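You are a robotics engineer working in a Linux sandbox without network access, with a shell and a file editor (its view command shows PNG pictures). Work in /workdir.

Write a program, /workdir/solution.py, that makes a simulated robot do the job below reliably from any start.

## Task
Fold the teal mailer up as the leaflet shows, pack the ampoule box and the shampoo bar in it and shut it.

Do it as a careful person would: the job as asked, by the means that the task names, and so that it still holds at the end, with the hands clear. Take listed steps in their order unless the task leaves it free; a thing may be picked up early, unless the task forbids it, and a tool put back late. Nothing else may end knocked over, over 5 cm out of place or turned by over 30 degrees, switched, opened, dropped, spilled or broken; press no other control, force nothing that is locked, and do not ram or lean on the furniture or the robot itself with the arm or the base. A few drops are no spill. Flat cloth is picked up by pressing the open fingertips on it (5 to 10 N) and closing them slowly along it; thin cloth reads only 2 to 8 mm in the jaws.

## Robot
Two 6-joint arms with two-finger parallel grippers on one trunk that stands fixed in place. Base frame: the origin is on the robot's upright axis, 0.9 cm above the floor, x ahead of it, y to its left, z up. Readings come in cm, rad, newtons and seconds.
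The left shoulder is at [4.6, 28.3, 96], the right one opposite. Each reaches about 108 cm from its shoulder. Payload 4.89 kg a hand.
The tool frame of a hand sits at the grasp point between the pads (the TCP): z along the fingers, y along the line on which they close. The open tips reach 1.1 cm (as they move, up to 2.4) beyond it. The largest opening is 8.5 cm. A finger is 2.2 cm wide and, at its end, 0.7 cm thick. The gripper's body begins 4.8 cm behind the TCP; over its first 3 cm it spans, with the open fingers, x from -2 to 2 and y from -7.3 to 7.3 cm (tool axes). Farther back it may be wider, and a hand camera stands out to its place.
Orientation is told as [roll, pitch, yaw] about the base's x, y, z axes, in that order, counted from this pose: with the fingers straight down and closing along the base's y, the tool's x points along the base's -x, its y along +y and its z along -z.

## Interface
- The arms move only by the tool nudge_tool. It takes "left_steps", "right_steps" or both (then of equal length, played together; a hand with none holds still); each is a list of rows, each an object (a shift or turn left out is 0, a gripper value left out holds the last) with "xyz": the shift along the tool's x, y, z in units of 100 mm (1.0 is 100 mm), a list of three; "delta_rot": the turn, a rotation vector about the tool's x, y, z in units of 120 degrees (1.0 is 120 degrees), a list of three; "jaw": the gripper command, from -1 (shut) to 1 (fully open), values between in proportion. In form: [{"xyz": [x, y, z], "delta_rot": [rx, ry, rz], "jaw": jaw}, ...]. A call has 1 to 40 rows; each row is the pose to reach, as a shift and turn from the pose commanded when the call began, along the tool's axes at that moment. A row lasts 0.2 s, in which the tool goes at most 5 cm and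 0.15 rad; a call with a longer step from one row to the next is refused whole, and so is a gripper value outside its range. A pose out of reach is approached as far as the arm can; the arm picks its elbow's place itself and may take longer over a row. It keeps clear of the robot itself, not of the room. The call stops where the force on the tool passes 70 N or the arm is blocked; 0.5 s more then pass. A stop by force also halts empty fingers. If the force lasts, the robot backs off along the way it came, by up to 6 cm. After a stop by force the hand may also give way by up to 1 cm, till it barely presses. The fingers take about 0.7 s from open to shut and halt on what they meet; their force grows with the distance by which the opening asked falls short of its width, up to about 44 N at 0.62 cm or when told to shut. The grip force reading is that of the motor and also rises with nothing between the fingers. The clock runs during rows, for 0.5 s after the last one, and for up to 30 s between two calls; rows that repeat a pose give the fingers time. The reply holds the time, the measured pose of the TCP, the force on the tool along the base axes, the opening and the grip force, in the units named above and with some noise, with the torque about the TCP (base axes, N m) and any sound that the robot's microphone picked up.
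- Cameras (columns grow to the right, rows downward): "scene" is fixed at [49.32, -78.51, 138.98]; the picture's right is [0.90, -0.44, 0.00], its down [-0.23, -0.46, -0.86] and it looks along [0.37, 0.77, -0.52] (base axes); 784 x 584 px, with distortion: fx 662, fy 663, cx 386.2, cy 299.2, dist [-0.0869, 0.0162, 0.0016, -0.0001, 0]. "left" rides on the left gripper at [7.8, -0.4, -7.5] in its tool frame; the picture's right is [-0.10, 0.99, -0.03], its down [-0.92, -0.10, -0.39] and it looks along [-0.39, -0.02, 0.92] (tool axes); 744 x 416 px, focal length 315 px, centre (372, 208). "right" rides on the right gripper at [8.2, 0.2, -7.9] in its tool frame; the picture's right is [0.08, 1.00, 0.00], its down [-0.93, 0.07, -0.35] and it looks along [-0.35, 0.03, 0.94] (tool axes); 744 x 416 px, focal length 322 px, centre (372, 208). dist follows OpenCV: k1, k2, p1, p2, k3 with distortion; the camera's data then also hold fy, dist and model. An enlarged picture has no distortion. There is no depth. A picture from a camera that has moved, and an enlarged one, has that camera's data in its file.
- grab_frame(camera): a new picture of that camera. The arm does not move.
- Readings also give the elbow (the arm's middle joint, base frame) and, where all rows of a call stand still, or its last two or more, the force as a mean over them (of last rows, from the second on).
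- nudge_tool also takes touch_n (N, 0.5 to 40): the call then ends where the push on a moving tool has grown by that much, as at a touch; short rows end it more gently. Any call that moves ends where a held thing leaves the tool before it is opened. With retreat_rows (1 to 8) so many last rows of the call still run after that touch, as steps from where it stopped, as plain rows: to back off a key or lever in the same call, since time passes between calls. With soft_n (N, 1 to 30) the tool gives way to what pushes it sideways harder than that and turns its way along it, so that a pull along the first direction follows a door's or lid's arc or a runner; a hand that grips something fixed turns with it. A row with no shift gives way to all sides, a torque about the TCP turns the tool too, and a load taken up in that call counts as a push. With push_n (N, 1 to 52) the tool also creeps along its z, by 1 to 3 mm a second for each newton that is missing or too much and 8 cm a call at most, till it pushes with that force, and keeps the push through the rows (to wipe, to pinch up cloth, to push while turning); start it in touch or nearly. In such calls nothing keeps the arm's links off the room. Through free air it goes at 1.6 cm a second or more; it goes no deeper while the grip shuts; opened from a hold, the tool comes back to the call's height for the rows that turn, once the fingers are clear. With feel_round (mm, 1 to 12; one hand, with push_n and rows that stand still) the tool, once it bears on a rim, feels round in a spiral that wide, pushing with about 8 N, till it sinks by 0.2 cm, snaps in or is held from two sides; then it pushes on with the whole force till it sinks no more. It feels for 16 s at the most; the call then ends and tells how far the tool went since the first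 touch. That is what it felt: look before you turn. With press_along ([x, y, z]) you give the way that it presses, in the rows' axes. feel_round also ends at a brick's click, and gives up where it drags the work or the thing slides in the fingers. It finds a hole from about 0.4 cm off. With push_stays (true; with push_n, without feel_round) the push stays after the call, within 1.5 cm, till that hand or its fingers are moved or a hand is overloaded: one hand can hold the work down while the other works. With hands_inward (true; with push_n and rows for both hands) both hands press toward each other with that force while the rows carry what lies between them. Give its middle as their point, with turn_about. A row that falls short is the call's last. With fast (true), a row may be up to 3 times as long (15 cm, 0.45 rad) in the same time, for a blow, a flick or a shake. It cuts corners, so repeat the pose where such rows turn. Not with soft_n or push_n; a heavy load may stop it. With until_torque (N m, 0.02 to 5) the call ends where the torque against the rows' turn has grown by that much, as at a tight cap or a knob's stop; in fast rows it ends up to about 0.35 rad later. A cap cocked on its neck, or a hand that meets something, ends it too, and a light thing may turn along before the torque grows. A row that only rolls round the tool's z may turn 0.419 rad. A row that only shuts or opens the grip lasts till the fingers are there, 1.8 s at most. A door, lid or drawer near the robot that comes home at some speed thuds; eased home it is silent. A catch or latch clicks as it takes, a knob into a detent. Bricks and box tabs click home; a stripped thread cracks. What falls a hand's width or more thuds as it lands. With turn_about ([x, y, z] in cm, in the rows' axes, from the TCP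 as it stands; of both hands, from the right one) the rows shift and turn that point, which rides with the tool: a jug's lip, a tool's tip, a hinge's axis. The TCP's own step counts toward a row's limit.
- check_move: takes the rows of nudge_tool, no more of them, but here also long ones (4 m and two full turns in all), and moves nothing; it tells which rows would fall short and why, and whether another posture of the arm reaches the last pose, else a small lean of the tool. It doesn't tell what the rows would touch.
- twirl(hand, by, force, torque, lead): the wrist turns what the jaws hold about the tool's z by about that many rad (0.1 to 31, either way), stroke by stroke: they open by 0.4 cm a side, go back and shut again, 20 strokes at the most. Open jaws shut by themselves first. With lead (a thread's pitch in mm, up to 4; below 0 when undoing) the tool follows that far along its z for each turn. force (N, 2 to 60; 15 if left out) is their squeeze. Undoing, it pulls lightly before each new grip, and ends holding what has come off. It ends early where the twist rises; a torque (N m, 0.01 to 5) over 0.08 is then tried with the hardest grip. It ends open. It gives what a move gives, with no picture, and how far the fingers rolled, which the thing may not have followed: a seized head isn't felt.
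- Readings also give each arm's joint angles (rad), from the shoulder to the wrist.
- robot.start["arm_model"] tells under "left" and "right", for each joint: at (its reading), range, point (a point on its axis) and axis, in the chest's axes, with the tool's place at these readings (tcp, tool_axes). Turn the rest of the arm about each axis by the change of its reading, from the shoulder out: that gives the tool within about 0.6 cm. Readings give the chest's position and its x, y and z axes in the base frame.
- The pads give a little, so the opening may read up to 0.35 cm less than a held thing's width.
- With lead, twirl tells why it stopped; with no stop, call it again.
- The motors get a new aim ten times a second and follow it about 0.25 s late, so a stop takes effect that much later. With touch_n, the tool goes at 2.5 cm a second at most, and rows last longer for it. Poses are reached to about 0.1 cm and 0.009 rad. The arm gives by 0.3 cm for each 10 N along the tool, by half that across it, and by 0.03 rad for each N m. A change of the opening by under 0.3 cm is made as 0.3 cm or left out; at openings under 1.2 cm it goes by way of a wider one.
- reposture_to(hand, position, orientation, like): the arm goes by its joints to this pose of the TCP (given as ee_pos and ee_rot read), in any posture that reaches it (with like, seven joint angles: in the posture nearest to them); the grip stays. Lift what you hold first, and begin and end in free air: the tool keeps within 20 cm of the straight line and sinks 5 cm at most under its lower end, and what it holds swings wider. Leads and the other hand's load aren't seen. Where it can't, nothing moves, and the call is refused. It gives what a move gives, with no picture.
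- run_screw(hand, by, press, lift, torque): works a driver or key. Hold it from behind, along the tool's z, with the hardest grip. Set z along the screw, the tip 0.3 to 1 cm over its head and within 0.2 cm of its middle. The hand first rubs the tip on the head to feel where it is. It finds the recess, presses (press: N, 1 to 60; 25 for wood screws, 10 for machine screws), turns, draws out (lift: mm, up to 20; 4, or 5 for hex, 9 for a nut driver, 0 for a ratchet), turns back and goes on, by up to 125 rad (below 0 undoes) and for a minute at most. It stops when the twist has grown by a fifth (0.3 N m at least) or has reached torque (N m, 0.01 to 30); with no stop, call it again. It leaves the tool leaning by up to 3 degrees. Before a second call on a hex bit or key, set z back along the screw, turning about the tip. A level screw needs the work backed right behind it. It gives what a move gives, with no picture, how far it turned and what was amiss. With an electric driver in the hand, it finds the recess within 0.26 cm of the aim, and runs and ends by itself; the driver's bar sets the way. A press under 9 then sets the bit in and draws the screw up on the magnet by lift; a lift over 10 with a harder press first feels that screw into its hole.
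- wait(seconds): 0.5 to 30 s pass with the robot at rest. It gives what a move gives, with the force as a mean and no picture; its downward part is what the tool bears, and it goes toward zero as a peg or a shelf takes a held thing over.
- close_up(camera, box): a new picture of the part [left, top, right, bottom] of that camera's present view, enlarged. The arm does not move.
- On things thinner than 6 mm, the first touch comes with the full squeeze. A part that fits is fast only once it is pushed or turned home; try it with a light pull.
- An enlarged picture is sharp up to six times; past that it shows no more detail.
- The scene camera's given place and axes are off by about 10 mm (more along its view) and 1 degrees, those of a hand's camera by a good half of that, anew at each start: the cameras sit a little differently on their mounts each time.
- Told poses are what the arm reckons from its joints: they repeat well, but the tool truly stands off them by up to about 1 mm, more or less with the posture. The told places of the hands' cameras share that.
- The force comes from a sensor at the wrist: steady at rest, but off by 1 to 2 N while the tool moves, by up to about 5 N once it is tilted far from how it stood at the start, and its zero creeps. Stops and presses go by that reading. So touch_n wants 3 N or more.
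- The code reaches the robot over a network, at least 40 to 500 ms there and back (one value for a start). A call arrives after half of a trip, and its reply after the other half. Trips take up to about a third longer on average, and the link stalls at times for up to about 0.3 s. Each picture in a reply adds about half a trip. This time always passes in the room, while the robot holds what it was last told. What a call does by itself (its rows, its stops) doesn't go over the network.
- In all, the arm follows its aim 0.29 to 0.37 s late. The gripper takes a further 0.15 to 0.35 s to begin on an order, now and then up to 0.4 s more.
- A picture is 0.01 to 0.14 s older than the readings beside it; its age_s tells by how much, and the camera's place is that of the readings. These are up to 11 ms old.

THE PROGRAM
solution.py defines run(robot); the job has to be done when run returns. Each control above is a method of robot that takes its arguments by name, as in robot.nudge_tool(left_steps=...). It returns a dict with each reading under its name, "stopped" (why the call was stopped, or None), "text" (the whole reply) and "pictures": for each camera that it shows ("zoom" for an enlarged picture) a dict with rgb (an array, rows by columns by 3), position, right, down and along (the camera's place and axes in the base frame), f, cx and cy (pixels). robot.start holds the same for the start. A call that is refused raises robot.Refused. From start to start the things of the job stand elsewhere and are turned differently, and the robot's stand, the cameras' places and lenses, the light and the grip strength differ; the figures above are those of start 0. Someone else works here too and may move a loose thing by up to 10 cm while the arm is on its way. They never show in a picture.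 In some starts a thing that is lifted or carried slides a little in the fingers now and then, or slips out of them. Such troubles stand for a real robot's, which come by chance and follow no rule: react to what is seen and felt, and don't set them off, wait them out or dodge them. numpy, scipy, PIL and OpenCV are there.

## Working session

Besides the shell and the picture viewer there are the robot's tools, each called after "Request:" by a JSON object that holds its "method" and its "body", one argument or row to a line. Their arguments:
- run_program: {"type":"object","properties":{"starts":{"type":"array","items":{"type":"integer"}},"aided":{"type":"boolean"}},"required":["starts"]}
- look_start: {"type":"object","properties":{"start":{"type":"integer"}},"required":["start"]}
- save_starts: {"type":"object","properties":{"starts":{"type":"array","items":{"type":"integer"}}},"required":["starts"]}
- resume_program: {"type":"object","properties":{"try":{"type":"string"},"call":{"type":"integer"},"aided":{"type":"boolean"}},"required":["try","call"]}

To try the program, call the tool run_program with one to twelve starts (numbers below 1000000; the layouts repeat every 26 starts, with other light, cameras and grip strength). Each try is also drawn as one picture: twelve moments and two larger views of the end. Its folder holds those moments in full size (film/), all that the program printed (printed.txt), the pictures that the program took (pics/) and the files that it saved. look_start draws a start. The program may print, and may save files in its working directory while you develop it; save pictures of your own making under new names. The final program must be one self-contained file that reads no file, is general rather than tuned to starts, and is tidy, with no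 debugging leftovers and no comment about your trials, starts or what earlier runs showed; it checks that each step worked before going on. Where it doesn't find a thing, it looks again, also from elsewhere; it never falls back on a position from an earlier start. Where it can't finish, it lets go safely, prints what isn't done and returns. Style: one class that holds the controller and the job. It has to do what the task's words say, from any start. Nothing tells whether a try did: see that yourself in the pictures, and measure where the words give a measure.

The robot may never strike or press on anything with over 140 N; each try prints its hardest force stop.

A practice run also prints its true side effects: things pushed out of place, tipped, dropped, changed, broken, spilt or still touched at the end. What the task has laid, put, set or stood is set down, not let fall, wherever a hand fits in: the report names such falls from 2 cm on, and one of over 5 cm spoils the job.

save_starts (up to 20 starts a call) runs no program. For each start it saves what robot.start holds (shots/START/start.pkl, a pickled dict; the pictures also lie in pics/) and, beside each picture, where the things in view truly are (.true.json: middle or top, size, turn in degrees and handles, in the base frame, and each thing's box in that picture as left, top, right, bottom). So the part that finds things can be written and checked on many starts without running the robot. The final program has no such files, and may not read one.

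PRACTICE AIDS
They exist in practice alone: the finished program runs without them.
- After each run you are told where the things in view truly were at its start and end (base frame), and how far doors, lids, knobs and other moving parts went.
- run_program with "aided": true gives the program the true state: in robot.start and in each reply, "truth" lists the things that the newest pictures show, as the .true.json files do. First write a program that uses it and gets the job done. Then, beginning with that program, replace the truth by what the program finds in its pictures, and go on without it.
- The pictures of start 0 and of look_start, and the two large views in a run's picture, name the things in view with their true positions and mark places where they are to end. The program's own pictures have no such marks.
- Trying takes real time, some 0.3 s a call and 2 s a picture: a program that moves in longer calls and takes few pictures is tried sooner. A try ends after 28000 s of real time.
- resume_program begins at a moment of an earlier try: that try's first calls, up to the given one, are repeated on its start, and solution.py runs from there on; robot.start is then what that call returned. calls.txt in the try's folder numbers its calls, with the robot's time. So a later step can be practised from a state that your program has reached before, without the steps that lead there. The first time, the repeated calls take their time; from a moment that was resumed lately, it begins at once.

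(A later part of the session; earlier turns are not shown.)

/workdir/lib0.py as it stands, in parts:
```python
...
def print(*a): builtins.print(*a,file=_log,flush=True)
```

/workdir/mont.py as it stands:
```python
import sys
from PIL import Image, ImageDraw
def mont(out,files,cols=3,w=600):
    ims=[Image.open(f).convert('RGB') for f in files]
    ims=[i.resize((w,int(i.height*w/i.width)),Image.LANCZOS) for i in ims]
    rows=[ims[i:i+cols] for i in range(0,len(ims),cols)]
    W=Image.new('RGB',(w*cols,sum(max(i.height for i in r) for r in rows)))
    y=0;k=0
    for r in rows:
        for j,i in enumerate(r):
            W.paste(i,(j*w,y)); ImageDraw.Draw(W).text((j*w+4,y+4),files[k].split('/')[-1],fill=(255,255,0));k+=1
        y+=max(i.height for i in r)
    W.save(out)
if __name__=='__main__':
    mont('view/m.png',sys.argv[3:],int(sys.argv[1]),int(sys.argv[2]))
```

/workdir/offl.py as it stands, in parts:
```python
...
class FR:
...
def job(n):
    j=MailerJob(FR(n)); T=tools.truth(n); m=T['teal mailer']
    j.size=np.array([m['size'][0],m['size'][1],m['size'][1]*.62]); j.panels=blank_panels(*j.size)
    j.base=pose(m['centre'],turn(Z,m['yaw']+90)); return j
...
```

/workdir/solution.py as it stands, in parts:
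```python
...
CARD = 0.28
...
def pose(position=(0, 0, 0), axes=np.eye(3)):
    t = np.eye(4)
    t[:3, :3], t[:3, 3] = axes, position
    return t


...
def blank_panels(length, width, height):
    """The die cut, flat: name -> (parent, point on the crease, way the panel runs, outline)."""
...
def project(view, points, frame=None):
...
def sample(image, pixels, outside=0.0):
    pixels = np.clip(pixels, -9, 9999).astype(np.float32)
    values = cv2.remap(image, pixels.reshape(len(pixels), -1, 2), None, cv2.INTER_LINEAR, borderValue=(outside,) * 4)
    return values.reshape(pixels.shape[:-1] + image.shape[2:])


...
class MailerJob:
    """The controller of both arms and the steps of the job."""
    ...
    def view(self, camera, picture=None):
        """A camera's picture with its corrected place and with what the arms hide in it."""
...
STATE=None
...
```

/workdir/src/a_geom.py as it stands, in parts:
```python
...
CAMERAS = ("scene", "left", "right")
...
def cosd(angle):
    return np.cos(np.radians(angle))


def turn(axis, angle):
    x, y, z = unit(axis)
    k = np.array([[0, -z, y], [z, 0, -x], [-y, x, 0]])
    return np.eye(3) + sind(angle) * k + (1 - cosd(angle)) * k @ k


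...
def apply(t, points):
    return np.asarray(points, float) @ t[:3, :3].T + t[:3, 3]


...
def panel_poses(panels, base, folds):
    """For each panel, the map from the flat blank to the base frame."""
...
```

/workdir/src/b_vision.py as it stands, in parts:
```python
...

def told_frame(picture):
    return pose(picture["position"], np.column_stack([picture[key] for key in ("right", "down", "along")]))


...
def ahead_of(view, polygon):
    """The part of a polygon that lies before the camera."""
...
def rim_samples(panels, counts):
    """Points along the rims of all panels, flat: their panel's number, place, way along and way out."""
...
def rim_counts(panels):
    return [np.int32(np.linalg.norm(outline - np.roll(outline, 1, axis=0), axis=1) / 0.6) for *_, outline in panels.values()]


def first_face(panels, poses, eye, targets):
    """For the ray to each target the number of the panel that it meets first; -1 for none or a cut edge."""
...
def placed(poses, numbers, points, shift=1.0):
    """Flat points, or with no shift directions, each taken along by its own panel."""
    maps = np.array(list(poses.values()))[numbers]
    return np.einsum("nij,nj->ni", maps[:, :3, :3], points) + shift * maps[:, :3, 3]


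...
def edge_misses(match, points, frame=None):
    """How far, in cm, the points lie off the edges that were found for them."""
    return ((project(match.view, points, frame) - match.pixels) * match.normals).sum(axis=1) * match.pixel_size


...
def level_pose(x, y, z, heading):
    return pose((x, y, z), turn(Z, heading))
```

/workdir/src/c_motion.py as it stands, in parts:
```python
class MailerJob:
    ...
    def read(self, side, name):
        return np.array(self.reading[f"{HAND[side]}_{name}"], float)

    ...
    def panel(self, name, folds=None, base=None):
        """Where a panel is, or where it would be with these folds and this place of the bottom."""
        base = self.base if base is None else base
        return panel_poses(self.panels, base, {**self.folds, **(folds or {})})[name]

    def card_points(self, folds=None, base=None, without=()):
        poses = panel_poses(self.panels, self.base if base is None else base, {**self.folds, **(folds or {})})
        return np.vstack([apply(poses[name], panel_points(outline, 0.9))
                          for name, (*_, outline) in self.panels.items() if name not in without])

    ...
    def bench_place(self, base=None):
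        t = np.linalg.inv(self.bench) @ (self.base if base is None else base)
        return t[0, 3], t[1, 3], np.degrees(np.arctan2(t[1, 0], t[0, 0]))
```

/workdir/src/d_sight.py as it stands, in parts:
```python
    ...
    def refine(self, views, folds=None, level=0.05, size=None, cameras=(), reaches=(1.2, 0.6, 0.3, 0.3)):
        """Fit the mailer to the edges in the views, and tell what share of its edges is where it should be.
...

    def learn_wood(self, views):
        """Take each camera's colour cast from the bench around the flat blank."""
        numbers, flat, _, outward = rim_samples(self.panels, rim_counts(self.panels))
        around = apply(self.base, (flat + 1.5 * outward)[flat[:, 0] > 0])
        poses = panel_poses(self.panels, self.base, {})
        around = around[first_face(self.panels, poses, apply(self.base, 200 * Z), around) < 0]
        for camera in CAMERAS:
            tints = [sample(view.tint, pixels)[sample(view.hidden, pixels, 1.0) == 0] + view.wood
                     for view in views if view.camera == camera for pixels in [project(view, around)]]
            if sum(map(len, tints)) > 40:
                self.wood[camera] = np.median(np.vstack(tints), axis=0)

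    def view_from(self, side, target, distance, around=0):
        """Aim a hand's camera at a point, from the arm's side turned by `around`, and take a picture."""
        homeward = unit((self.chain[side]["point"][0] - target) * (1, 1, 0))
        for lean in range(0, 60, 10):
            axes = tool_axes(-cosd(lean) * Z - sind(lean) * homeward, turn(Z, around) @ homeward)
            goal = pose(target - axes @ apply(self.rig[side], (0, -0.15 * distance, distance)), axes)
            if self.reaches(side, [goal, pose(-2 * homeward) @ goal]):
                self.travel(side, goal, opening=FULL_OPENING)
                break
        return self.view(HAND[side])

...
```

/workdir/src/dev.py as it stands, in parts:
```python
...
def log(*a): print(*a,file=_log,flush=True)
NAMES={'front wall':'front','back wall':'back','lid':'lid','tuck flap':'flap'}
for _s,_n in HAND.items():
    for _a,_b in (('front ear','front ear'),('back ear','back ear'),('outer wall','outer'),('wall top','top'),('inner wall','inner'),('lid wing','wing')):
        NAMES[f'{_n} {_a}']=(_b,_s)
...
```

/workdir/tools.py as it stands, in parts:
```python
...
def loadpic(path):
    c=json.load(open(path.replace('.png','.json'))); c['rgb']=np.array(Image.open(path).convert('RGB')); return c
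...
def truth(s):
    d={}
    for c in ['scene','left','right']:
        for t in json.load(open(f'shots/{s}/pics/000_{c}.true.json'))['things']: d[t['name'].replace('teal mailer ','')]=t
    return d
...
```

```bash
cd /workdir && for r in 017 018 019 020; do echo "### $r"; sed -n '/^def run/,$p' runs/${r}_start4/solution.py | cut -c1-260; done; cut -c1-200 runs/020_start4/log.txt | tail -30
```

```text
### 017
def run(robot):
    j=Dev(robot,STATE); Dev.locate=Dev.cheat; j.cheat(); L,W,H=j.size
    j.move(LEFT,j.shifted(LEFT,(1,0,1)),j.shifted(LEFT,(0,0,10)))
    ear=('back ear',LEFT); e=np.array([W/2+2.4,L/2-.33+.45*W,0])
    j.lift_edge(LEFT,ear,e,9,55); j.note('let'); j.cheat()
    j.push_over(LEFT,ear,e,115,1); j.note('ear'); j.cheat()
    j.mark('ear')
    h=j.back_ear_hold(); f=j.folds[ear]
    j.travel(LEFT,backed(j.panel(ear)@h,7),opening=2.0); j.move(LEFT,j.panel(ear)@h,step=1.5); j.note('at',1)
    j.grip(LEFT,0); j.note('grip')
    at=lambda a:j.panel(ear,{'back':a,ear:np.interp(a,(30,90,130,146),(f,0,0,-15))})@h
    a0=0
    for a in (20,40,60,100,130,140,146):
        j.move(LEFT,*[at(x) for x in sweep(a0,a,4)],rest=2); a0=a; j.note('lift %d %s'%(a,j.read(LEFT,'moment')),a in(60,146))
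        if a==60: j.move(RIGHT,backed(j.aim[RIGHT],14),pose((0,-15,5))@backed(j.aim[RIGHT],14))
    j.reading=j.robot.wait(seconds=8); j.note('wait')
    j.move(LEFT,*[at(x) for x in sweep(a0,88,6)],rest=2); j.note('neutral')
    j.grip(LEFT,4); j.move(LEFT,backed(j.aim[LEFT],8)); j.note('off',1); j.cheat()
    j.mark('walls')
### 018
def run(robot):
    j=Dev(robot,STATE); Dev.locate=Dev.cheat; j.cheat(); L,W,H=j.size
    ear=('back ear',LEFT)
    h=j.back_ear_hold(); f=j.folds[ear]
    j.travel(LEFT,j.panel(ear)@pose(5.5*Y)@h,opening=2.0); j.move(LEFT,j.panel(ear)@h,step=1.5); j.note('at',1)
    j.grip(LEFT,0); j.note('grip')
    at=lambda a:j.panel(ear,{'back':a,ear:np.interp(a,(30,90,130,146),(f,0,0,-15))})@h
    a0=0
    for a in (20,40,60,100,130,140,146):
        j.move(LEFT,*[at(x) for x in sweep(a0,a,4)],rest=2); a0=a; j.note('lift %d %s'%(a,j.read(LEFT,'moment')),a in(60,146))
        if a==60: j.move(RIGHT,backed(j.aim[RIGHT],14),pose((0,-15,5))@backed(j.aim[RIGHT],14))
    j.reading=j.robot.wait(seconds=8); j.note('wait')
    j.move(LEFT,*[at(x) for x in sweep(a0,88,6)],rest=2); j.note('neutral')
    j.grip(LEFT,4); j.move(LEFT,backed(j.aim[LEFT],8)); j.note('off',1); j.cheat()
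    j.mark('walls')
### 019
def run(robot):
    j=Dev(robot,STATE); Dev.locate=Dev.cheat; j.cheat(); L,W,H=j.size
    ear=('back ear',LEFT)
    h=j.back_ear_hold(); f=j.folds[ear]
    j.travel(LEFT,j.panel(ear)@pose(5.5*Y)@h,opening=2.0); j.move(LEFT,j.panel(ear)@h,step=1.5); j.note('at',1)
    j.grip(LEFT,0); j.note('grip')
    at=lambda a:j.panel(ear,{'back':a,ear:np.interp(a,(30,90,130,146),(f,0,0,-15))})@h
    a0=0
    for a in (20,40,60,100,130,140,146):
        j.move(LEFT,*[at(x) for x in sweep(a0,a,4)],rest=2); a0=a; j.note('lift %d %s'%(a,j.read(LEFT,'moment')),a in(60,146))
        if a==60: j.move(RIGHT,backed(j.aim[RIGHT],14),pose((0,-15,5))@backed(j.aim[RIGHT],14))
    j.reading=j.robot.wait(seconds=8); j.note('wait')
    j.move(LEFT,*[at(x) for x in sweep(a0,88,6)],rest=2); j.note('neutral')
    j.grip(LEFT,4); j.move(LEFT,backed(j.aim[LEFT],8)); j.note('off',1); j.cheat()
    j.mark('walls')
### 020
def run(robot):
    j=Dev(robot,STATE); Dev.locate=Dev.cheat; j.cheat(); L,W,H=j.size
    ear=('back ear',LEFT)
    h=j.back_ear_hold(); f=j.folds[ear]
    j.travel(LEFT,j.panel(ear)@pose(5.5*Y)@h,opening=2.0); j.move(LEFT,j.panel(ear)@h,step=1.5); j.note('at',1)
    j.grip(LEFT,0); j.note('grip')
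    at=lambda a:j.panel(ear,{'back':a,ear:np.interp(a,(30,90,130,146),(f,0,0,-15))})@h
    a0=0
    for a in (20,40,60,100,130,140,146):
        j.move(LEFT,*[at(x) for x in sweep(a0,a,4)],rest=2); a0=a; j.note('lift %d %s'%(a,j.read(LEFT,'moment')),a in(60,146))
        if a==60: j.move(RIGHT,backed(j.aim[RIGHT],14),pose((0,-15,5))@backed(j.aim[RIGHT],14))
    j.reading=j.robot.wait(seconds=8); j.note('wait')
    j.move(LEFT,*[at(x) for x in sweep(a0,88,6)],rest=2); j.note('neutral')
    j.grip(LEFT,4); j.move(LEFT,backed(j.aim[LEFT],8)); j.note('off',1); j.cheat()
    j.mark('walls')
at t170.3 L[2,2,4]o2.0 R[-4,-5,35]o6.5 | [66.3, 15.0, 78.0] 8/0 front=81 Lfe=-10 Lbe=53 Rfe~-10
grip t172.0 L[2,0,-1]o0.3 R[-4,-4,34]o6.5 | [66.3, 15.0, 78.0] 8/0 front=81 Lfe=-10 Lbe=54 Rfe~-10
lift 20 [ 0.03  0.41 -0.04] t174.4 L[4,-1,-7]o0.3 R[-5,-5,35]o6.5 | [66.3, 15.0, 78.0] 8/0 front=81 back=18 Lfe=-10 Lbe=54 Rfe~-10
lift 40 [-0.15  0.27  0.19] t176.8 L[2,-1,-6]o0.3 R[-5,-5,35]o6.5 | [66.3, 15.0, 78.0] 8/0 front=81 back=38 Lfe=-10 Lbe=45 Rfe~-10
lift 60 [-0.4   0.21  0.21] t179.1 L[3,2,-6]o0.3 R[-4,-5,35]o6.5 | [66.3, 15.0, 78.0] 8/0 front=81 back=58 Lfe=-10 Lbe=27 Rfe~-10
  NOTE 180.4 ['stopped in row 3 (right hand): the held thing left the tool; the commanded pose is now the measured one']
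lift 100 [-0.38  0.19 -0.19] t187.4 L[1,1,1]o0.3 R[0,0,0]o5.9 | [66.1, 15.0, 78.0] 7/1 front=81 back=98 Lfe=-10 Rfe~-10
lift 130 [-0.03  0.13 -0.05] t190.4 L[0,2,3]o0.3 R[0,0,0]o5.9 | [66.2, 14.9, 78.0] 8/1 front=81 back=128 Lfe=-10 Rfe~-10
lift 140 [-0.23  0.27 -0.25] t192.4 L[1,2,3]o0.3 R[0,1,0]o5.9 | [66.3, 14.9, 78.0] 8/1 front=81 back=138 Lfe=-10 Lbe=-9 Rfe~-10
lift 146 [-0.29  0.32 -0.11] t194.2 L[0,2,6]o0.3 R[0,1,0]o5.9 | [66.3, 14.9, 78.1] 8/1 front=81 back=142 Lfe=-10 Lbe=-14 Rfe~-10
wait t202.8 L[0,2,5]o0.3 R[0,0,0]o5.9 | [66.3, 14.9, 78.1] 8/1 front=81 back=143 Lfe=-10 Lbe=-15 Rfe~-10
neutral t206.2 L[0,0,-1]o0.3 R[0,0,0]o5.9 | [65.8, 15.1, 78.1] 5/1 front=81 back=87 Lfe=-10 Lbe=5 Rfe~-10
off t209.3 L[1,0,-1]o4.0 R[0,0,0]o5.9 | [65.8, 15.1, 78.0] 6/0 front~81 back=83 Lfe=-10 Lbe=5 Rfe~-10
MARK walls 210.5
```

```bash
cd /workdir && ls runs/041_start2/pics | head -30; cut -c1-220 runs/041_start25/log.txt; python3 mont.py 3 600 $(ls runs/041_start2/pics/*.png | tail -7)
```

```text
000_left.json
000_left.png
000_right.json
000_right.png
000_scene.json
000_scene.png
001_scene.json
001_scene.png
002_left.json
002_left.png
003_right.json
003_right.png
007_left.json
007_left.png
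010_left.json
010_left.png
012_left.json
012_left.png
021_scene.json
021_scene.png
023_right.json
023_right.png
026_right.json
026_right.png
028_right.json
028_right.png
0 #3 found  | e(0.46,-0.44,0.22,-0.1)
18 #6 left  | e(-0.11,-0.02,0.36,-0.2)
32 #6 level -0.28  | e(-0.11,-0.02,0.36,-0.2)
51 #10 calibrated 0.94 R[-4,2,1]o8.5 | e(-0.14,-0.00,0.08,-0.1)
[20.13166484 11.80434921  6.38057091] [19.8, 11.7, 0.3] {'scene': array([-0.3, -0.1,  1.1, -0.4, -0.8,  0.4]), 'left': array([ 0.6,  0. , -0.4,  0.4, -0.1, -0.6]), 'right': array([ 0.1, -0.1,  0.3,  0.3, -0.5, -0.3])}
MARK survey 52.9
```

View /workdir/view/m.png

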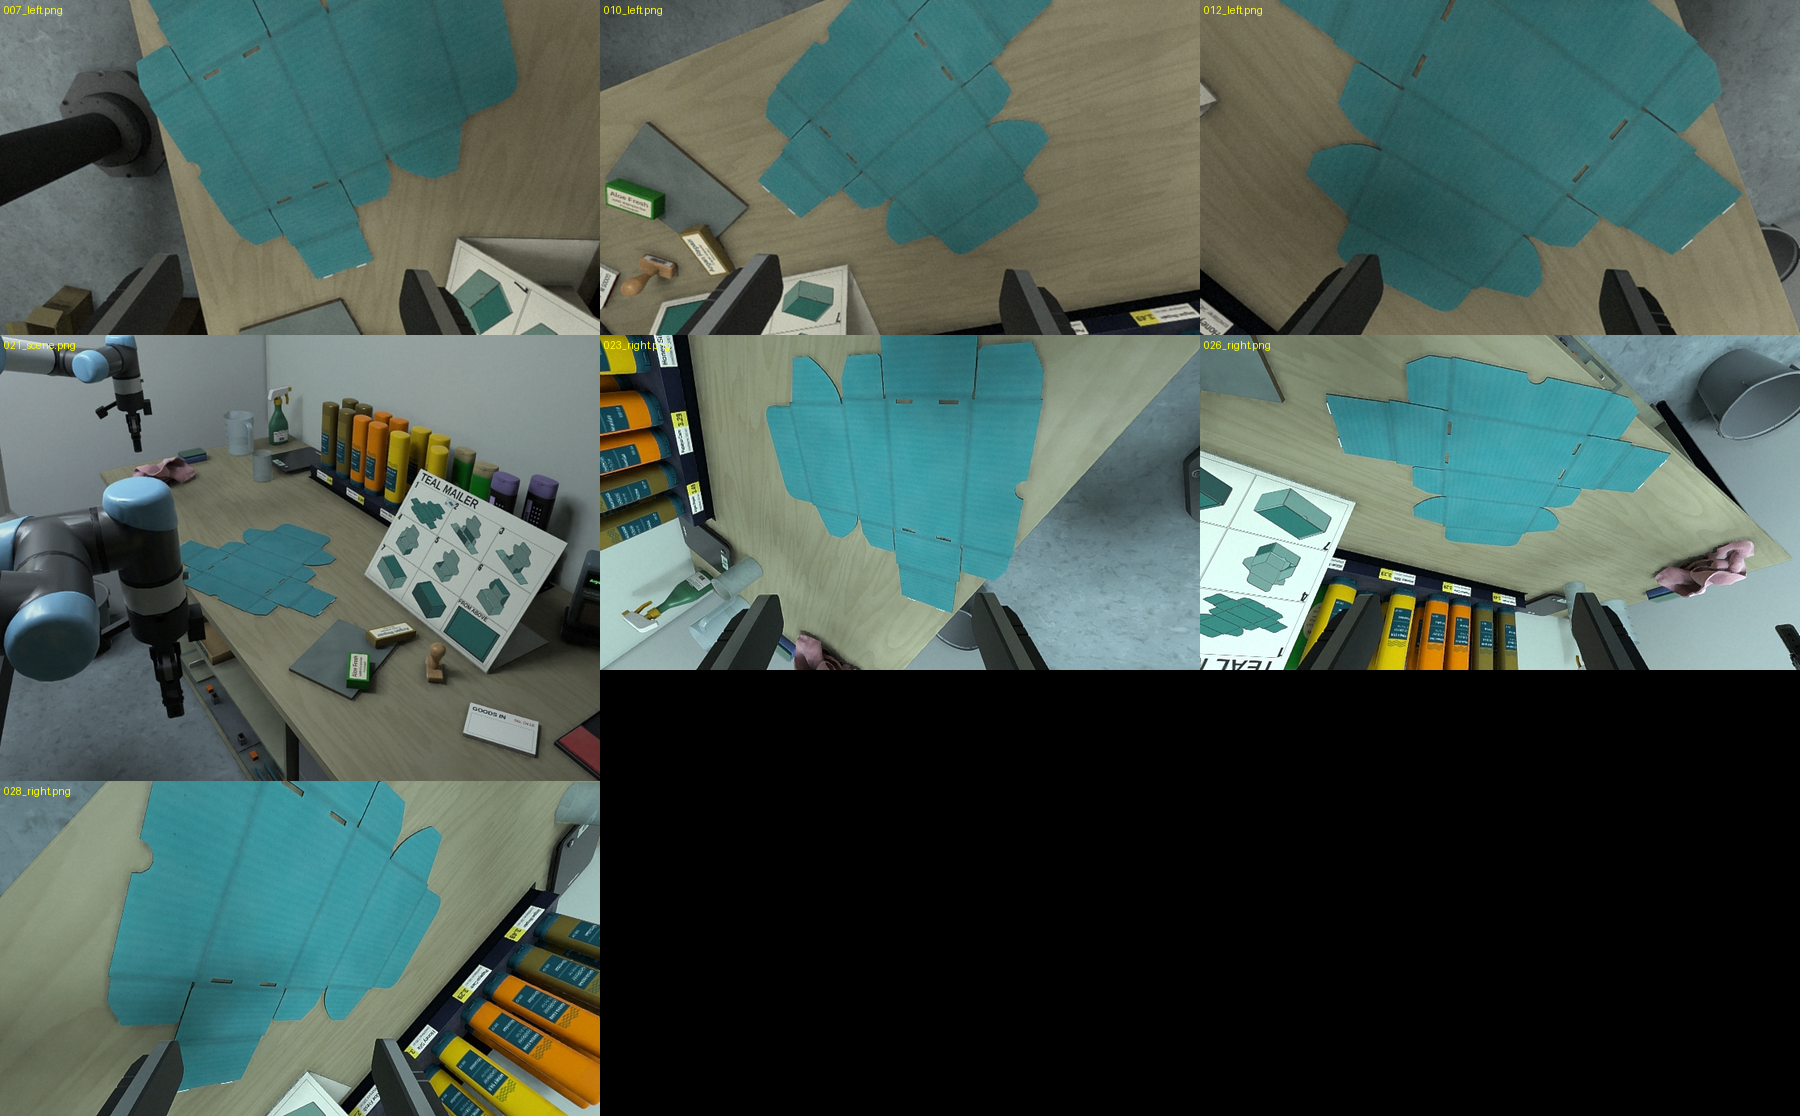

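```bash
cd /workdir
cat >> offl.py <<'E'

def looks(d):
    out=[]; f=open(d+'/looks.pkl','rb')
    pics=[p for p in sorted(glob.glob(d+'/pics/*.png'),key=lambda p:int(p.split('/')[-1].split('_')[0])) if not p.endswith('zoom.png') and not p.split('/')[-1].startswith('000_')]
    try:
        while 1: out.append(pickle.load(f))
    except EOFError: pass
    for l,p in zip(out,pics): l['path']=p
    return out
def rundir(r): return glob.glob(f'runs/{r:03d}_*')[0] if isinstance(r,int) else 'runs/'+r
def setstate(j,st):
    j.__dict__.update({k:v for k,v in st.items() if k!='_T'}); j.panels=blank_panels(*j.size)
def replay(d,mark=None):
    d=rundir(d); j=MailerJob(FR(4))
    if mark: st=pickle.load(open(d+f'/mark_{mark}.pkl','rb')); setstate(j,st); j.T=st['_T']
    return j,looks(d)
def asview(j,l):
    j.reading=l['reading']; return j.view(l['camera'],{**l['picture'],'rgb':tools.loadpic(l['path'])['rgb']})
E
cat > t_map.py <<'E'
from offl import *
import sys,time
ims=[]
for s in (2,5,9,10,16,25):
    j,L=replay(f'041_start{s}','survey'); views=[asview(j,l) for l in L]
    z=j.base[2,3]-CARD/2
    grid=np.moveaxis(np.mgrid[120:35:-.5,90:-50:-.5,z:z+.5],0,-1)[:,:,0]
    seen=0;wood=0
    for v in views:
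        px=project(v,grid); ok=sample(v.hidden,px,1.0)==0
        t=sample(v.tint,px); w=(np.abs(t)<(0.07,0.11)).all(-1)
        seen=seen+ok; wood=wood+(w&ok)
    im=np.dstack([(seen==0)*255,(wood>0)*255,255*wood/np.maximum(seen,1)]).astype(np.uint8)
    ims.append(cv2.resize(im,None,fx=2,fy=2,interpolation=cv2.INTER_NEAREST))
cv2.imwrite('view/m.png',np.vstack([np.hstack(ims[:3]),np.hstack(ims[3:])]))
E
python3 t_map.py
```

```text
(no output)
```

View /workdir/view/m.png

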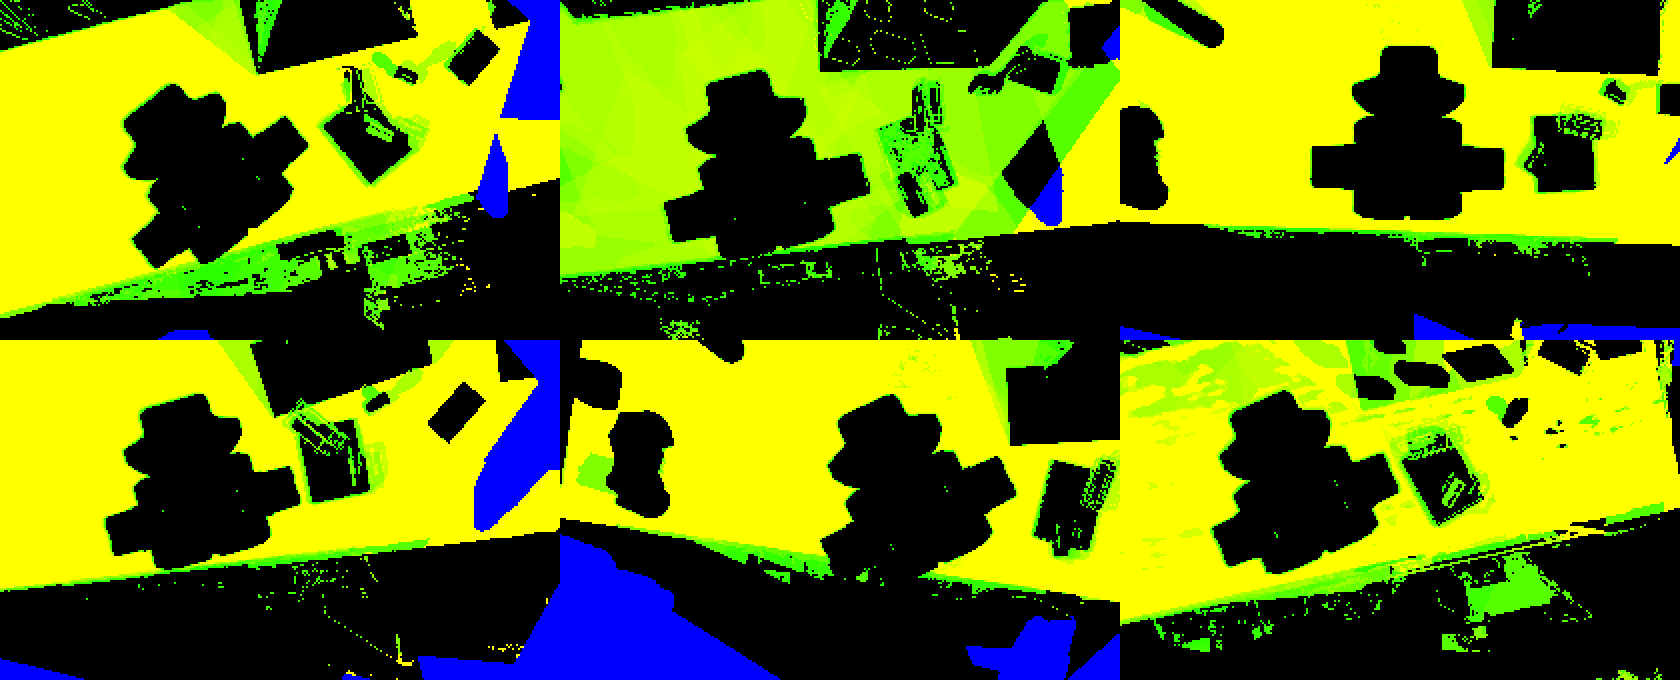

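```bash
cd /workdir && cat > t2.py <<'E'
from offl import *
for s in (5,25):
    j,L=replay(f'041_start{s}','survey'); views=[asview(j,l) for l in L]; print(j.wood)
    numbers, flat, _, outward = rim_samples(j.panels, rim_counts(j.panels))
    around = apply(j.base, (flat + 1.5 * outward)[flat[:, 0] > 0])
    poses = panel_poses(j.panels, j.base, {})
    around = around[first_face(j.panels, poses, apply(j.base, 200 * Z), around) < 0]
    for v in views:
        px=project(v,around); ok=sample(v.hidden,px,1.)==0
        p2=project(v,j.card_points()); o2=sample(v.hidden,p2,1.)==0
        if ok.sum(): print(s,v.camera,ok.sum(),np.median(sample(v.tint,px)[ok],0).round(2),np.median(sample(v.rgb,px)[ok],0).round(),np.median(sample(v.tint,p2)[o2],0).round(2))
E
python3 t2.py; python3 mont.py 4 460 $(ls runs/041_start5/pics/*.png | tail -7 | sed -n '1p;2p;4p;6p') $(ls runs/041_start25/pics/*.png | tail -7 | sed -n '1p;2p;4p;6p')
```

```text
{'scene': array([0.23705268, 0.16228634], dtype=float32), 'left': array([ 0.06597909, -0.10766757], dtype=float32), 'right': array([-0.05031223, -0.12835632], dtype=float32)}
5 scene 176 [-0.21 -0.28] [86. 88. 76.] [0.58 0.71]
5 left 148 [0. 0.] [ 94. 101.  86.] [0.81 0.97]
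5 right 9 [0.   0.02] [192. 183. 172.] [0.08 0.14]
5 left 137 [-0. -0.] [89. 96. 80.] [0.81 0.97]
5 left 176 [-0.  0.] [ 95. 103.  87.] [0.8  0.97]
5 left 136 [-0. -0.] [87. 94. 78.] [0.81 0.97]
5 scene 176 [-0.21 -0.28] [91. 94. 81.] [0.57 0.71]
5 right 140 [0.   0.01] [162. 155. 144.] [0.69 0.88]
5 right 176 [0. 0.] [162. 155. 143.] [0.69 0.88]
5 right 142 [-0. -0.] [168. 160. 147.] [0.69 0.88]
{'scene': array([ 0.05598216, -0.03502384], dtype=float32), 'left': array([ 0.0147762 , -0.19037923], dtype=float32), 'right': array([-0.13489068, -0.2814114 ], dtype=float32)}
25 scene 161 [-0.05 -0.08] [144. 146. 127.] [0.51 0.73]
25 left 56 [0.01 0.02] [141. 144. 118.] [0.63 0.87]
25 right 34 [-0.   -0.01] [181. 157. 135.] [0.66 0.92]
25 left 113 [ 0. -0.] [110. 113.  91.] [0.63 0.86]
25 left 154 [0. 0.] [112. 114.  93.] [0.63 0.87]
25 left 108 [-0. -0.] [110. 111.  91.] [0.63 0.87]
25 scene 161 [-0.05 -0.09] [144. 147. 129.] [0.51 0.73]
25 right 126 [-0.01 -0.01] [188. 163. 140.] [0.69 0.96]
25 right 161 [-0.   -0.01] [182. 159. 136.] [0.69 0.96]
25 right 142 [-0.  0.] [201. 176. 153.] [0.68 0.95]
```

View /workdir/view/m.png

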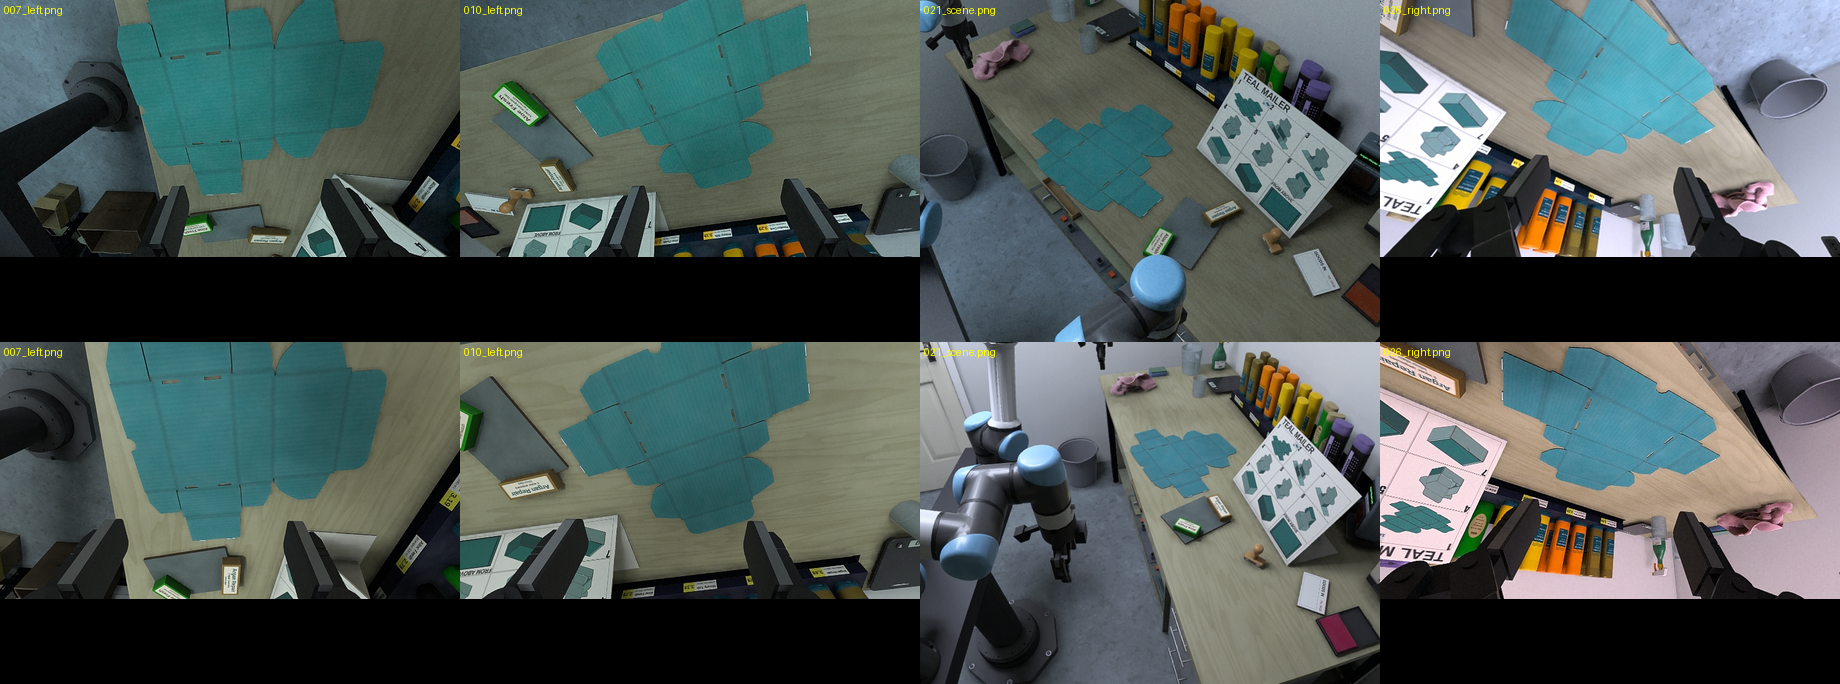

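```bash
cd /workdir && python3 - <<'E'
p='src/d_sight.py'; s=open(p).read()
a=s.index('    def learn_wood'); b=s.index('    def view_from')
s=s[:a]+'''    def under_blank(self, points):
        return first_face(self.panels, panel_poses(self.panels, self.base, {}), apply(self.base, 900 * Z), points) >= 0

    def learn_wood(self, views):
        """Take each camera's colour cast from the bench around the flat blank."""
        _, flat, _, outward = rim_samples(self.panels, rim_counts(self.panels))
        around = apply(self.base, (flat + 1.5 * outward)[flat[:, 0] > 0])
        around = around[~self.under_blank(around)]
        for camera in CAMERAS:
            tints = [sample(view.tint, pixels)[sample(view.hidden, pixels, 1.0) == 0] + view.wood
                     for view in views if view.camera == camera for pixels in [project(view, around)]]
            if sum(map(len, tints)) > 40:
                self.wood[camera] = np.median(np.vstack(tints), axis=0)
        for view in views:
            view.tint, view.wood = view.tint + view.wood - self.wood[view.camera], self.wood[view.camera]

    def map_bench(self, views):
        """Find the bench's front edge, and how high things may stand wherever no view shows bare wood."""
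        cells = np.mgrid[-40:45, -75:50, :1].reshape(3, -1).T + apply(self.base, -CARD / 2 * Z)
        cells = cells[~self.under_blank(cells)]
        woods = [np.float32(wooden(view.tint)) * (1 - view.hidden) for view in views]
        bare = sum(sample(wood, project(view, cells)) for view, wood in zip(views, woods))
        seen = sum(sample(1 - view.hidden, project(view, cells)) for view in views)
        self.bench = dividing_line(cells, (bare - 0.6 * seen) / np.maximum(seen, 2))
        for view, wood in zip(views, woods):
            for *_, outline in self.panels.values():
                corners = np.int32(project(view, ahead_of(view, apply(self.base, outline)).reshape(-1, 3)))
                cv2.fillConvexPoly(wood, corners, 1)
                cv2.polylines(wood, [corners], True, 1, 11)
        column, found = cells[apply(np.linalg.inv(self.bench), cells)[:, 0] > 2], []
        for _ in range(25):
            column = column[sum(sample(wood, project(view, column)) for view, wood in zip(views, woods)) < 0.5] + Z
            found.append(column)
        self.clutter = np.vstack(found)

'''+s[b:]
open(p,'w').write(s)
p='src/b_vision.py'; s=open(p).read()
s=s.replace('''def told_frame''','''def wooden(tint):
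    alike = (np.abs(cv2.blur(tint, (3, 3))) < (0.06, 0.09)).all(axis=-1)
    return cv2.medianBlur(np.uint8(alike), 5)


def told_frame''')
s+='''

def dividing_line(cells, votes):
    """A frame on the line that has most of the good votes beyond it, and most of the bad ones before it."""
    def best_at(heading):
        depth = cells @ turn(Z, heading) @ X
        order = np.argsort(-depth)
        sums = np.cumsum(votes[order])
        return sums.max(), heading, depth[order[sums.argmax()]]

    _, heading, depth = max(map(best_at, np.arange(-45, 45, 0.5)))
    return level_pose(depth / cosd(heading), 0, cells[0, 2], heading)
'''
open(p,'w').write(s)
E
cat > t_map.py <<'E'
from offl import *
import sys,time
ims=[]
def mapim(j):
    im=np.zeros((90,140,3),np.uint8); im[:]=(60,60,60)
    for p in j.clutter:
        r,c=int(125-p[0]),int(90-p[1]); h=p[2]-j.bench[2,3]
        if 0<=r<90 and 0<=c<140: im[r,c]=cv2.applyColorMap(np.uint8([[min(255,h*17)]]),cv2.COLORMAP_JET)[0,0]
    im=cv2.resize(im,None,fx=4,fy=4,interpolation=cv2.INTER_NEAREST)
    f=lambda P:np.int32(np.c_[90-P[:,1],125-P[:,0]]*4)
    for n,p in j.panels.items(): cv2.polylines(im,[f(apply(j.panel(n),p[3]))],True,(255,255,255))
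    cv2.polylines(im,[f(apply(j.bench,[(0,-90,0),(0,120,0)]))],False,(0,255,255))
    return im
if __name__=='__main__':
  for s in (2,5,9,10,16,25):
    j,L=replay(f'041_start{s}','survey'); views=[asview(j,l) for l in L]
    t=time.time(); j.learn_wood(views); j.map_bench(views); print(s,time.time()-t,len(j.clutter),j.bench[:3,3].round(1),heading(j.bench),np.round(j.bench_place(),1))
    ims.append(mapim(j))
  cv2.imwrite('view/m.png',np.vstack([np.hstack(ims[:3]),np.hstack(ims[3:])]))
E
python3 t_map.py
```

```text
2 0.1784982681274414 14401 [65.1  0.  78.4] 14.500000000000002 [15.5 32.2 24.3]
5 0.17747807502746582 13242 [61.   0.  78.7] 6.000000000000001 [13.5 37.3  8.3]
9 0.1867048740386963 23308 [61.8  0.  77.5] -2.0 [15.8 18.8  1.3]
10 0.178666353225708 19554 [68.3  0.  77.4] 6.5 [13.5 38.2  9.2]
16 0.18271684646606445 25634 [62.6  0.  77.6] -9.0 [12.9  2.6 34.6]
25 0.17256855964660645 19353 [69.5  0.  78.8] 12.5 [17.4 40.7 11.4]
```

View /workdir/view/m.png

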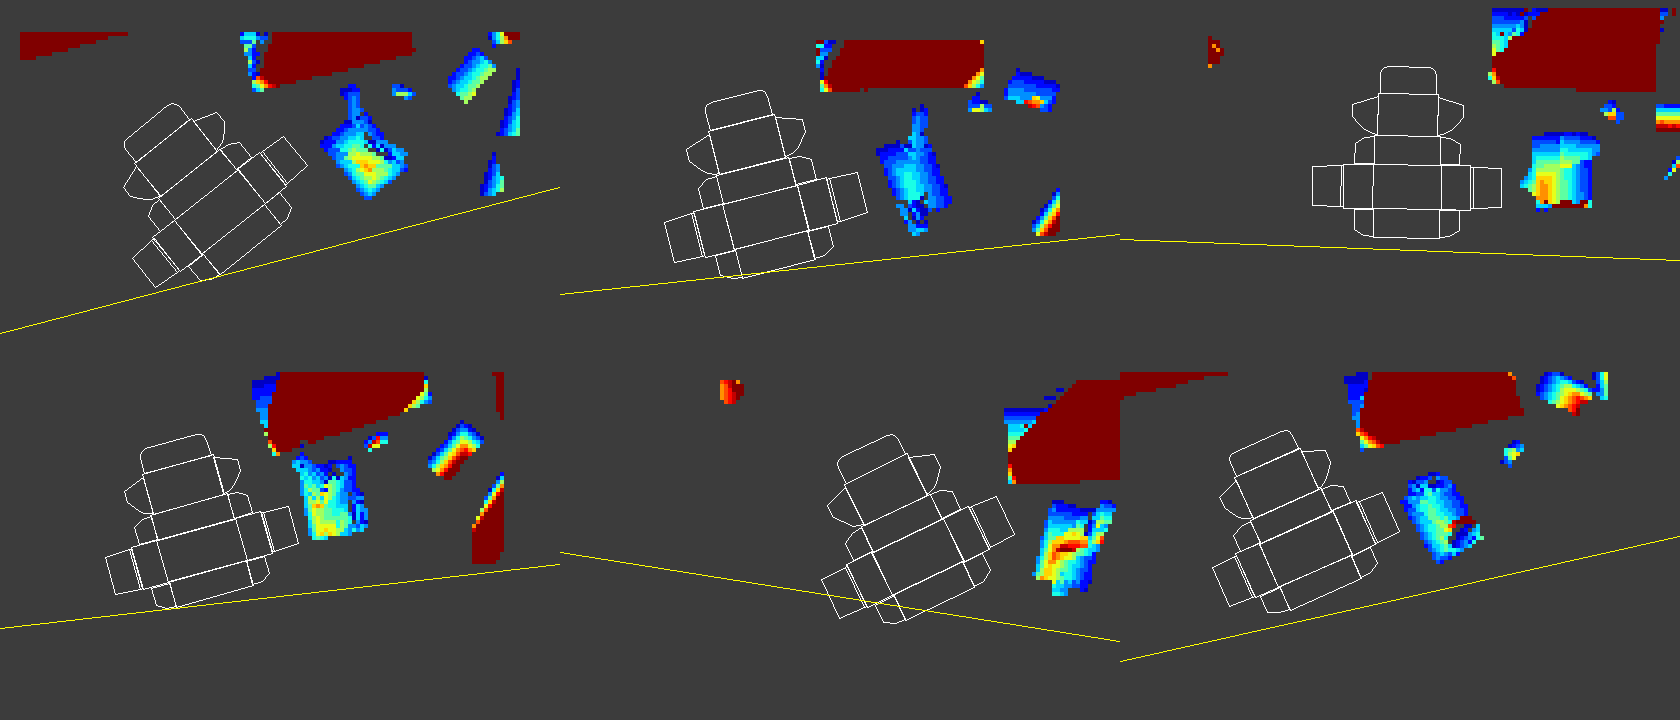

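```bash
cd /workdir && cat > t2.py <<'E'
from offl import *
for s in (2,5,9,10,16,25):
    j,L=replay(f'041_start{s}','survey'); views=[asview(j,l) for l in L][3:]
    T={**tools.truth(s),**j.T}; m=T['teal mailer']; Bi=np.linalg.inv(j.base)
    P=lambda n:apply(Bi,T[n]['pivot'])
    half=lambda n:(P('left '+n)[1]-P('right '+n)[1])/2
    l,w,h=j.size
    print(s,m['size'],j.size.round(2),'true-model: outer %.2f top %.2f inner %.2f ear %.2f wing %.2f | front %.2f back %.2f lid %.2f flap %.2f'%(half('outer wall')-l/2,half('wall top')-l/2-h,half('inner wall')-l/2-h-.68,half('back ear')-l/2+.33,half('lid wing')-l/2+1.12,P('front wall')[0]+w/2,P('back wall')[0]-w/2,P('lid')[0]-w/2-h,P('tuck flap')[0]-1.5*w-h+.35))
    j.refine(views,level=.01,reaches=(.5,))
    numbers,flat,_,outw=rim_samples(j.panels,rim_counts(j.panels)); po=panel_poses(j.panels,j.base,{}); R={}
    for mm in j.matches:
        e=edge_misses(mm,placed(po,numbers[mm.index],flat[mm.index]+mm.faces))
        for i,v in zip(mm.index,e):
            n=list(j.panels)[numbers[i]]; n=n if isinstance(n,str) else n[0]; o=outw[i]
            R.setdefault(n+('Y' if abs(o[1])>.9 else '+X' if o[0]>.9 else '-X' if o[0]<-.9 else 'o'),[]).append(v)
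    print('   ',' '.join(f'{k}:{np.median(v):.2f}' for k,v in sorted(R.items()) if len(v)>12))
E
python3 t2.py
```

```text
Traceback (most recent call last):
  File "/workdir/t2.py", line 8, in <module>
    print(s,m['size'],j.size.round(2),'true-model: outer %.2f top %.2f inner %.2f ear %.2f wing %.2f | front %.2f back %.2f lid %.2f flap %.2f'%(half('outer wall')-l/2,half('wall top')-l/2-h,half('inner wall')-l/2-h-.68,half('back ear')-l/2+.33,half('lid wing')-l/2+1.12,P('front wall')[0]+w/2,P('back wall')[0]-w/2,P('lid')[0]-w/2-h,P('tuck flap')[0]-1.5*w-h+.35))
                                                                                                                                                                                                                                                                                                                                              ~^^^^^^^^^^^^^
  File "/workdir/t2.py", line 5, in <lambda>
    P=lambda n:apply(Bi,T[n]['pivot'])
                        ~^^^
KeyError: 'tuck flap'
```

```bash
cd /workdir && sed -i "s/P=lambda n:apply(Bi,T\[n\]\['pivot'\])/P=lambda n:apply(Bi,T[n]['pivot']) if n in T else np.full(3,np.nan)/; s/T={\*\*tools.truth(s),\*\*j.T}/T={**tools.truth(s),**j.T,**{k:v for l in L for k,v in l['T'].items()}}/" t2.py && python3 t2.py
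```

```text
2 [20.2, 10.7, 0.3] [20.32 10.74  6.9 ] true-model: outer -0.10 top -0.07 inner -0.04 ear -0.05 wing -0.08 | front 0.01 back 0.01 lid 0.01 flap nan
    back ear+X:0.01 back earY:-0.02 back earo:-0.03 flap+X:0.04 flapY:0.07 flapo:0.09 front ear-X:-0.05 front earY:-0.02 front earo:-0.08 front-X:0.05 inner+X:0.04 inner-X:0.04 innerY:-0.03 lid+X:0.05 lidY:0.02 outer+X:0.04 outer-X:0.03 outerY:0.04 wing+X:-0.02 wing-X:0.04 wingY:0.08 wingo:0.03
5 [19.2, 11.6, 0.3] [19.32 11.58  7.44] true-model: outer -0.02 top -0.02 inner 0.02 ear -0.04 wing -0.03 | front 0.02 back 0.11 lid 0.10 flap nan
    back ear+X:0.08 back earY:0.02 back earo:-0.02 flap+X:0.03 flapY:0.11 flapo:0.13 front ear-X:-0.04 front earY:-0.01 front earo:-0.10 front-X:0.02 inner+X:0.04 inner-X:0.03 innerY:-0.02 lid+X:0.07 lidY:0.01 outer+X:0.06 outer-X:0.01 outerY:0.04 wing+X:-0.07 wing-X:0.05 wingY:0.08 wingo:-0.02
9 [17.1, 10.9, 0.3] [17.15 10.89  7.32] true-model: outer -0.02 top 0.00 inner -0.03 ear -0.04 wing -0.05 | front 0.02 back 0.03 lid 0.01 flap nan
    back ear+X:-0.00 back earY:-0.01 back earo:-0.05 flap+X:0.05 flapY:0.07 front ear-X:-0.04 front earY:-0.01 front earo:-0.07 front-X:0.05 inner+X:0.06 inner-X:0.04 innerY:-0.02 lid+X:0.03 lidY:0.02 outer+X:0.05 outer-X:0.02 outerY:0.03 wing+X:-0.03 wing-X:0.07 wingY:0.07 wingo:0.01
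10 [20.4, 10.7, 0.3] [20.51 10.75  6.57] true-model: outer -0.04 top -0.06 inner -0.01 ear -0.05 wing -0.05 | front -0.07 back -0.02 lid -0.04 flap nan
    back ear+X:-0.00 back earY:0.01 back earo:-0.00 flap+X:0.04 flapY:0.07 flapo:0.09 front ear-X:-0.03 front earY:0.03 front earo:-0.04 front-X:0.05 inner+X:0.03 inner-X:0.04 innerY:-0.03 lid+X:0.06 lidY:0.03 outer+X:0.05 outer-X:0.02 outerY:0.03 wing+X:-0.03 wing-X:0.02 wingY:0.07 wingo:0.01
16 [19.6, 11.8, 0.3] [19.74 11.83  6.99] true-model: outer -0.03 top -0.02 inner -0.05 ear -0.03 wing -0.05 | front 0.02 back 0.04 lid 0.03 flap nan
    back ear+X:-0.00 back earY:0.00 back earo:-0.02 flap+X:0.01 flapY:0.07 front ear-X:-0.03 front earY:-0.01 front earo:-0.05 front-X:0.03 inner+X:0.01 inner-X:-0.00 innerY:-0.02 lidY:-0.03 outer+X:0.03 outer-X:0.00 outerY:0.02 wing+X:-0.11 wing-X:0.00 wingY:0.06 wingo:-0.03
25 [19.8, 11.7, 0.3] [20.13 11.8   6.38] true-model: outer -0.13 top -0.17 inner -0.18 ear -0.18 wing -0.15 | front 0.14 back 0.06 lid -0.01 flap nan
    back ear+X:0.00 back earY:0.03 back earo:0.05 flap+X:0.04 flapY:0.08 flapo:0.10 front ear-X:-0.05 front earY:0.02 front earo:0.03 front-X:0.03 inner+X:0.03 inner-X:0.02 innerY:-0.01 lid+X:0.05 lidY:0.01 outer+X:0.05 outer-X:0.03 outerY:0.03 wing+X:-0.09 wingY:0.08 wingo:-0.03
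```

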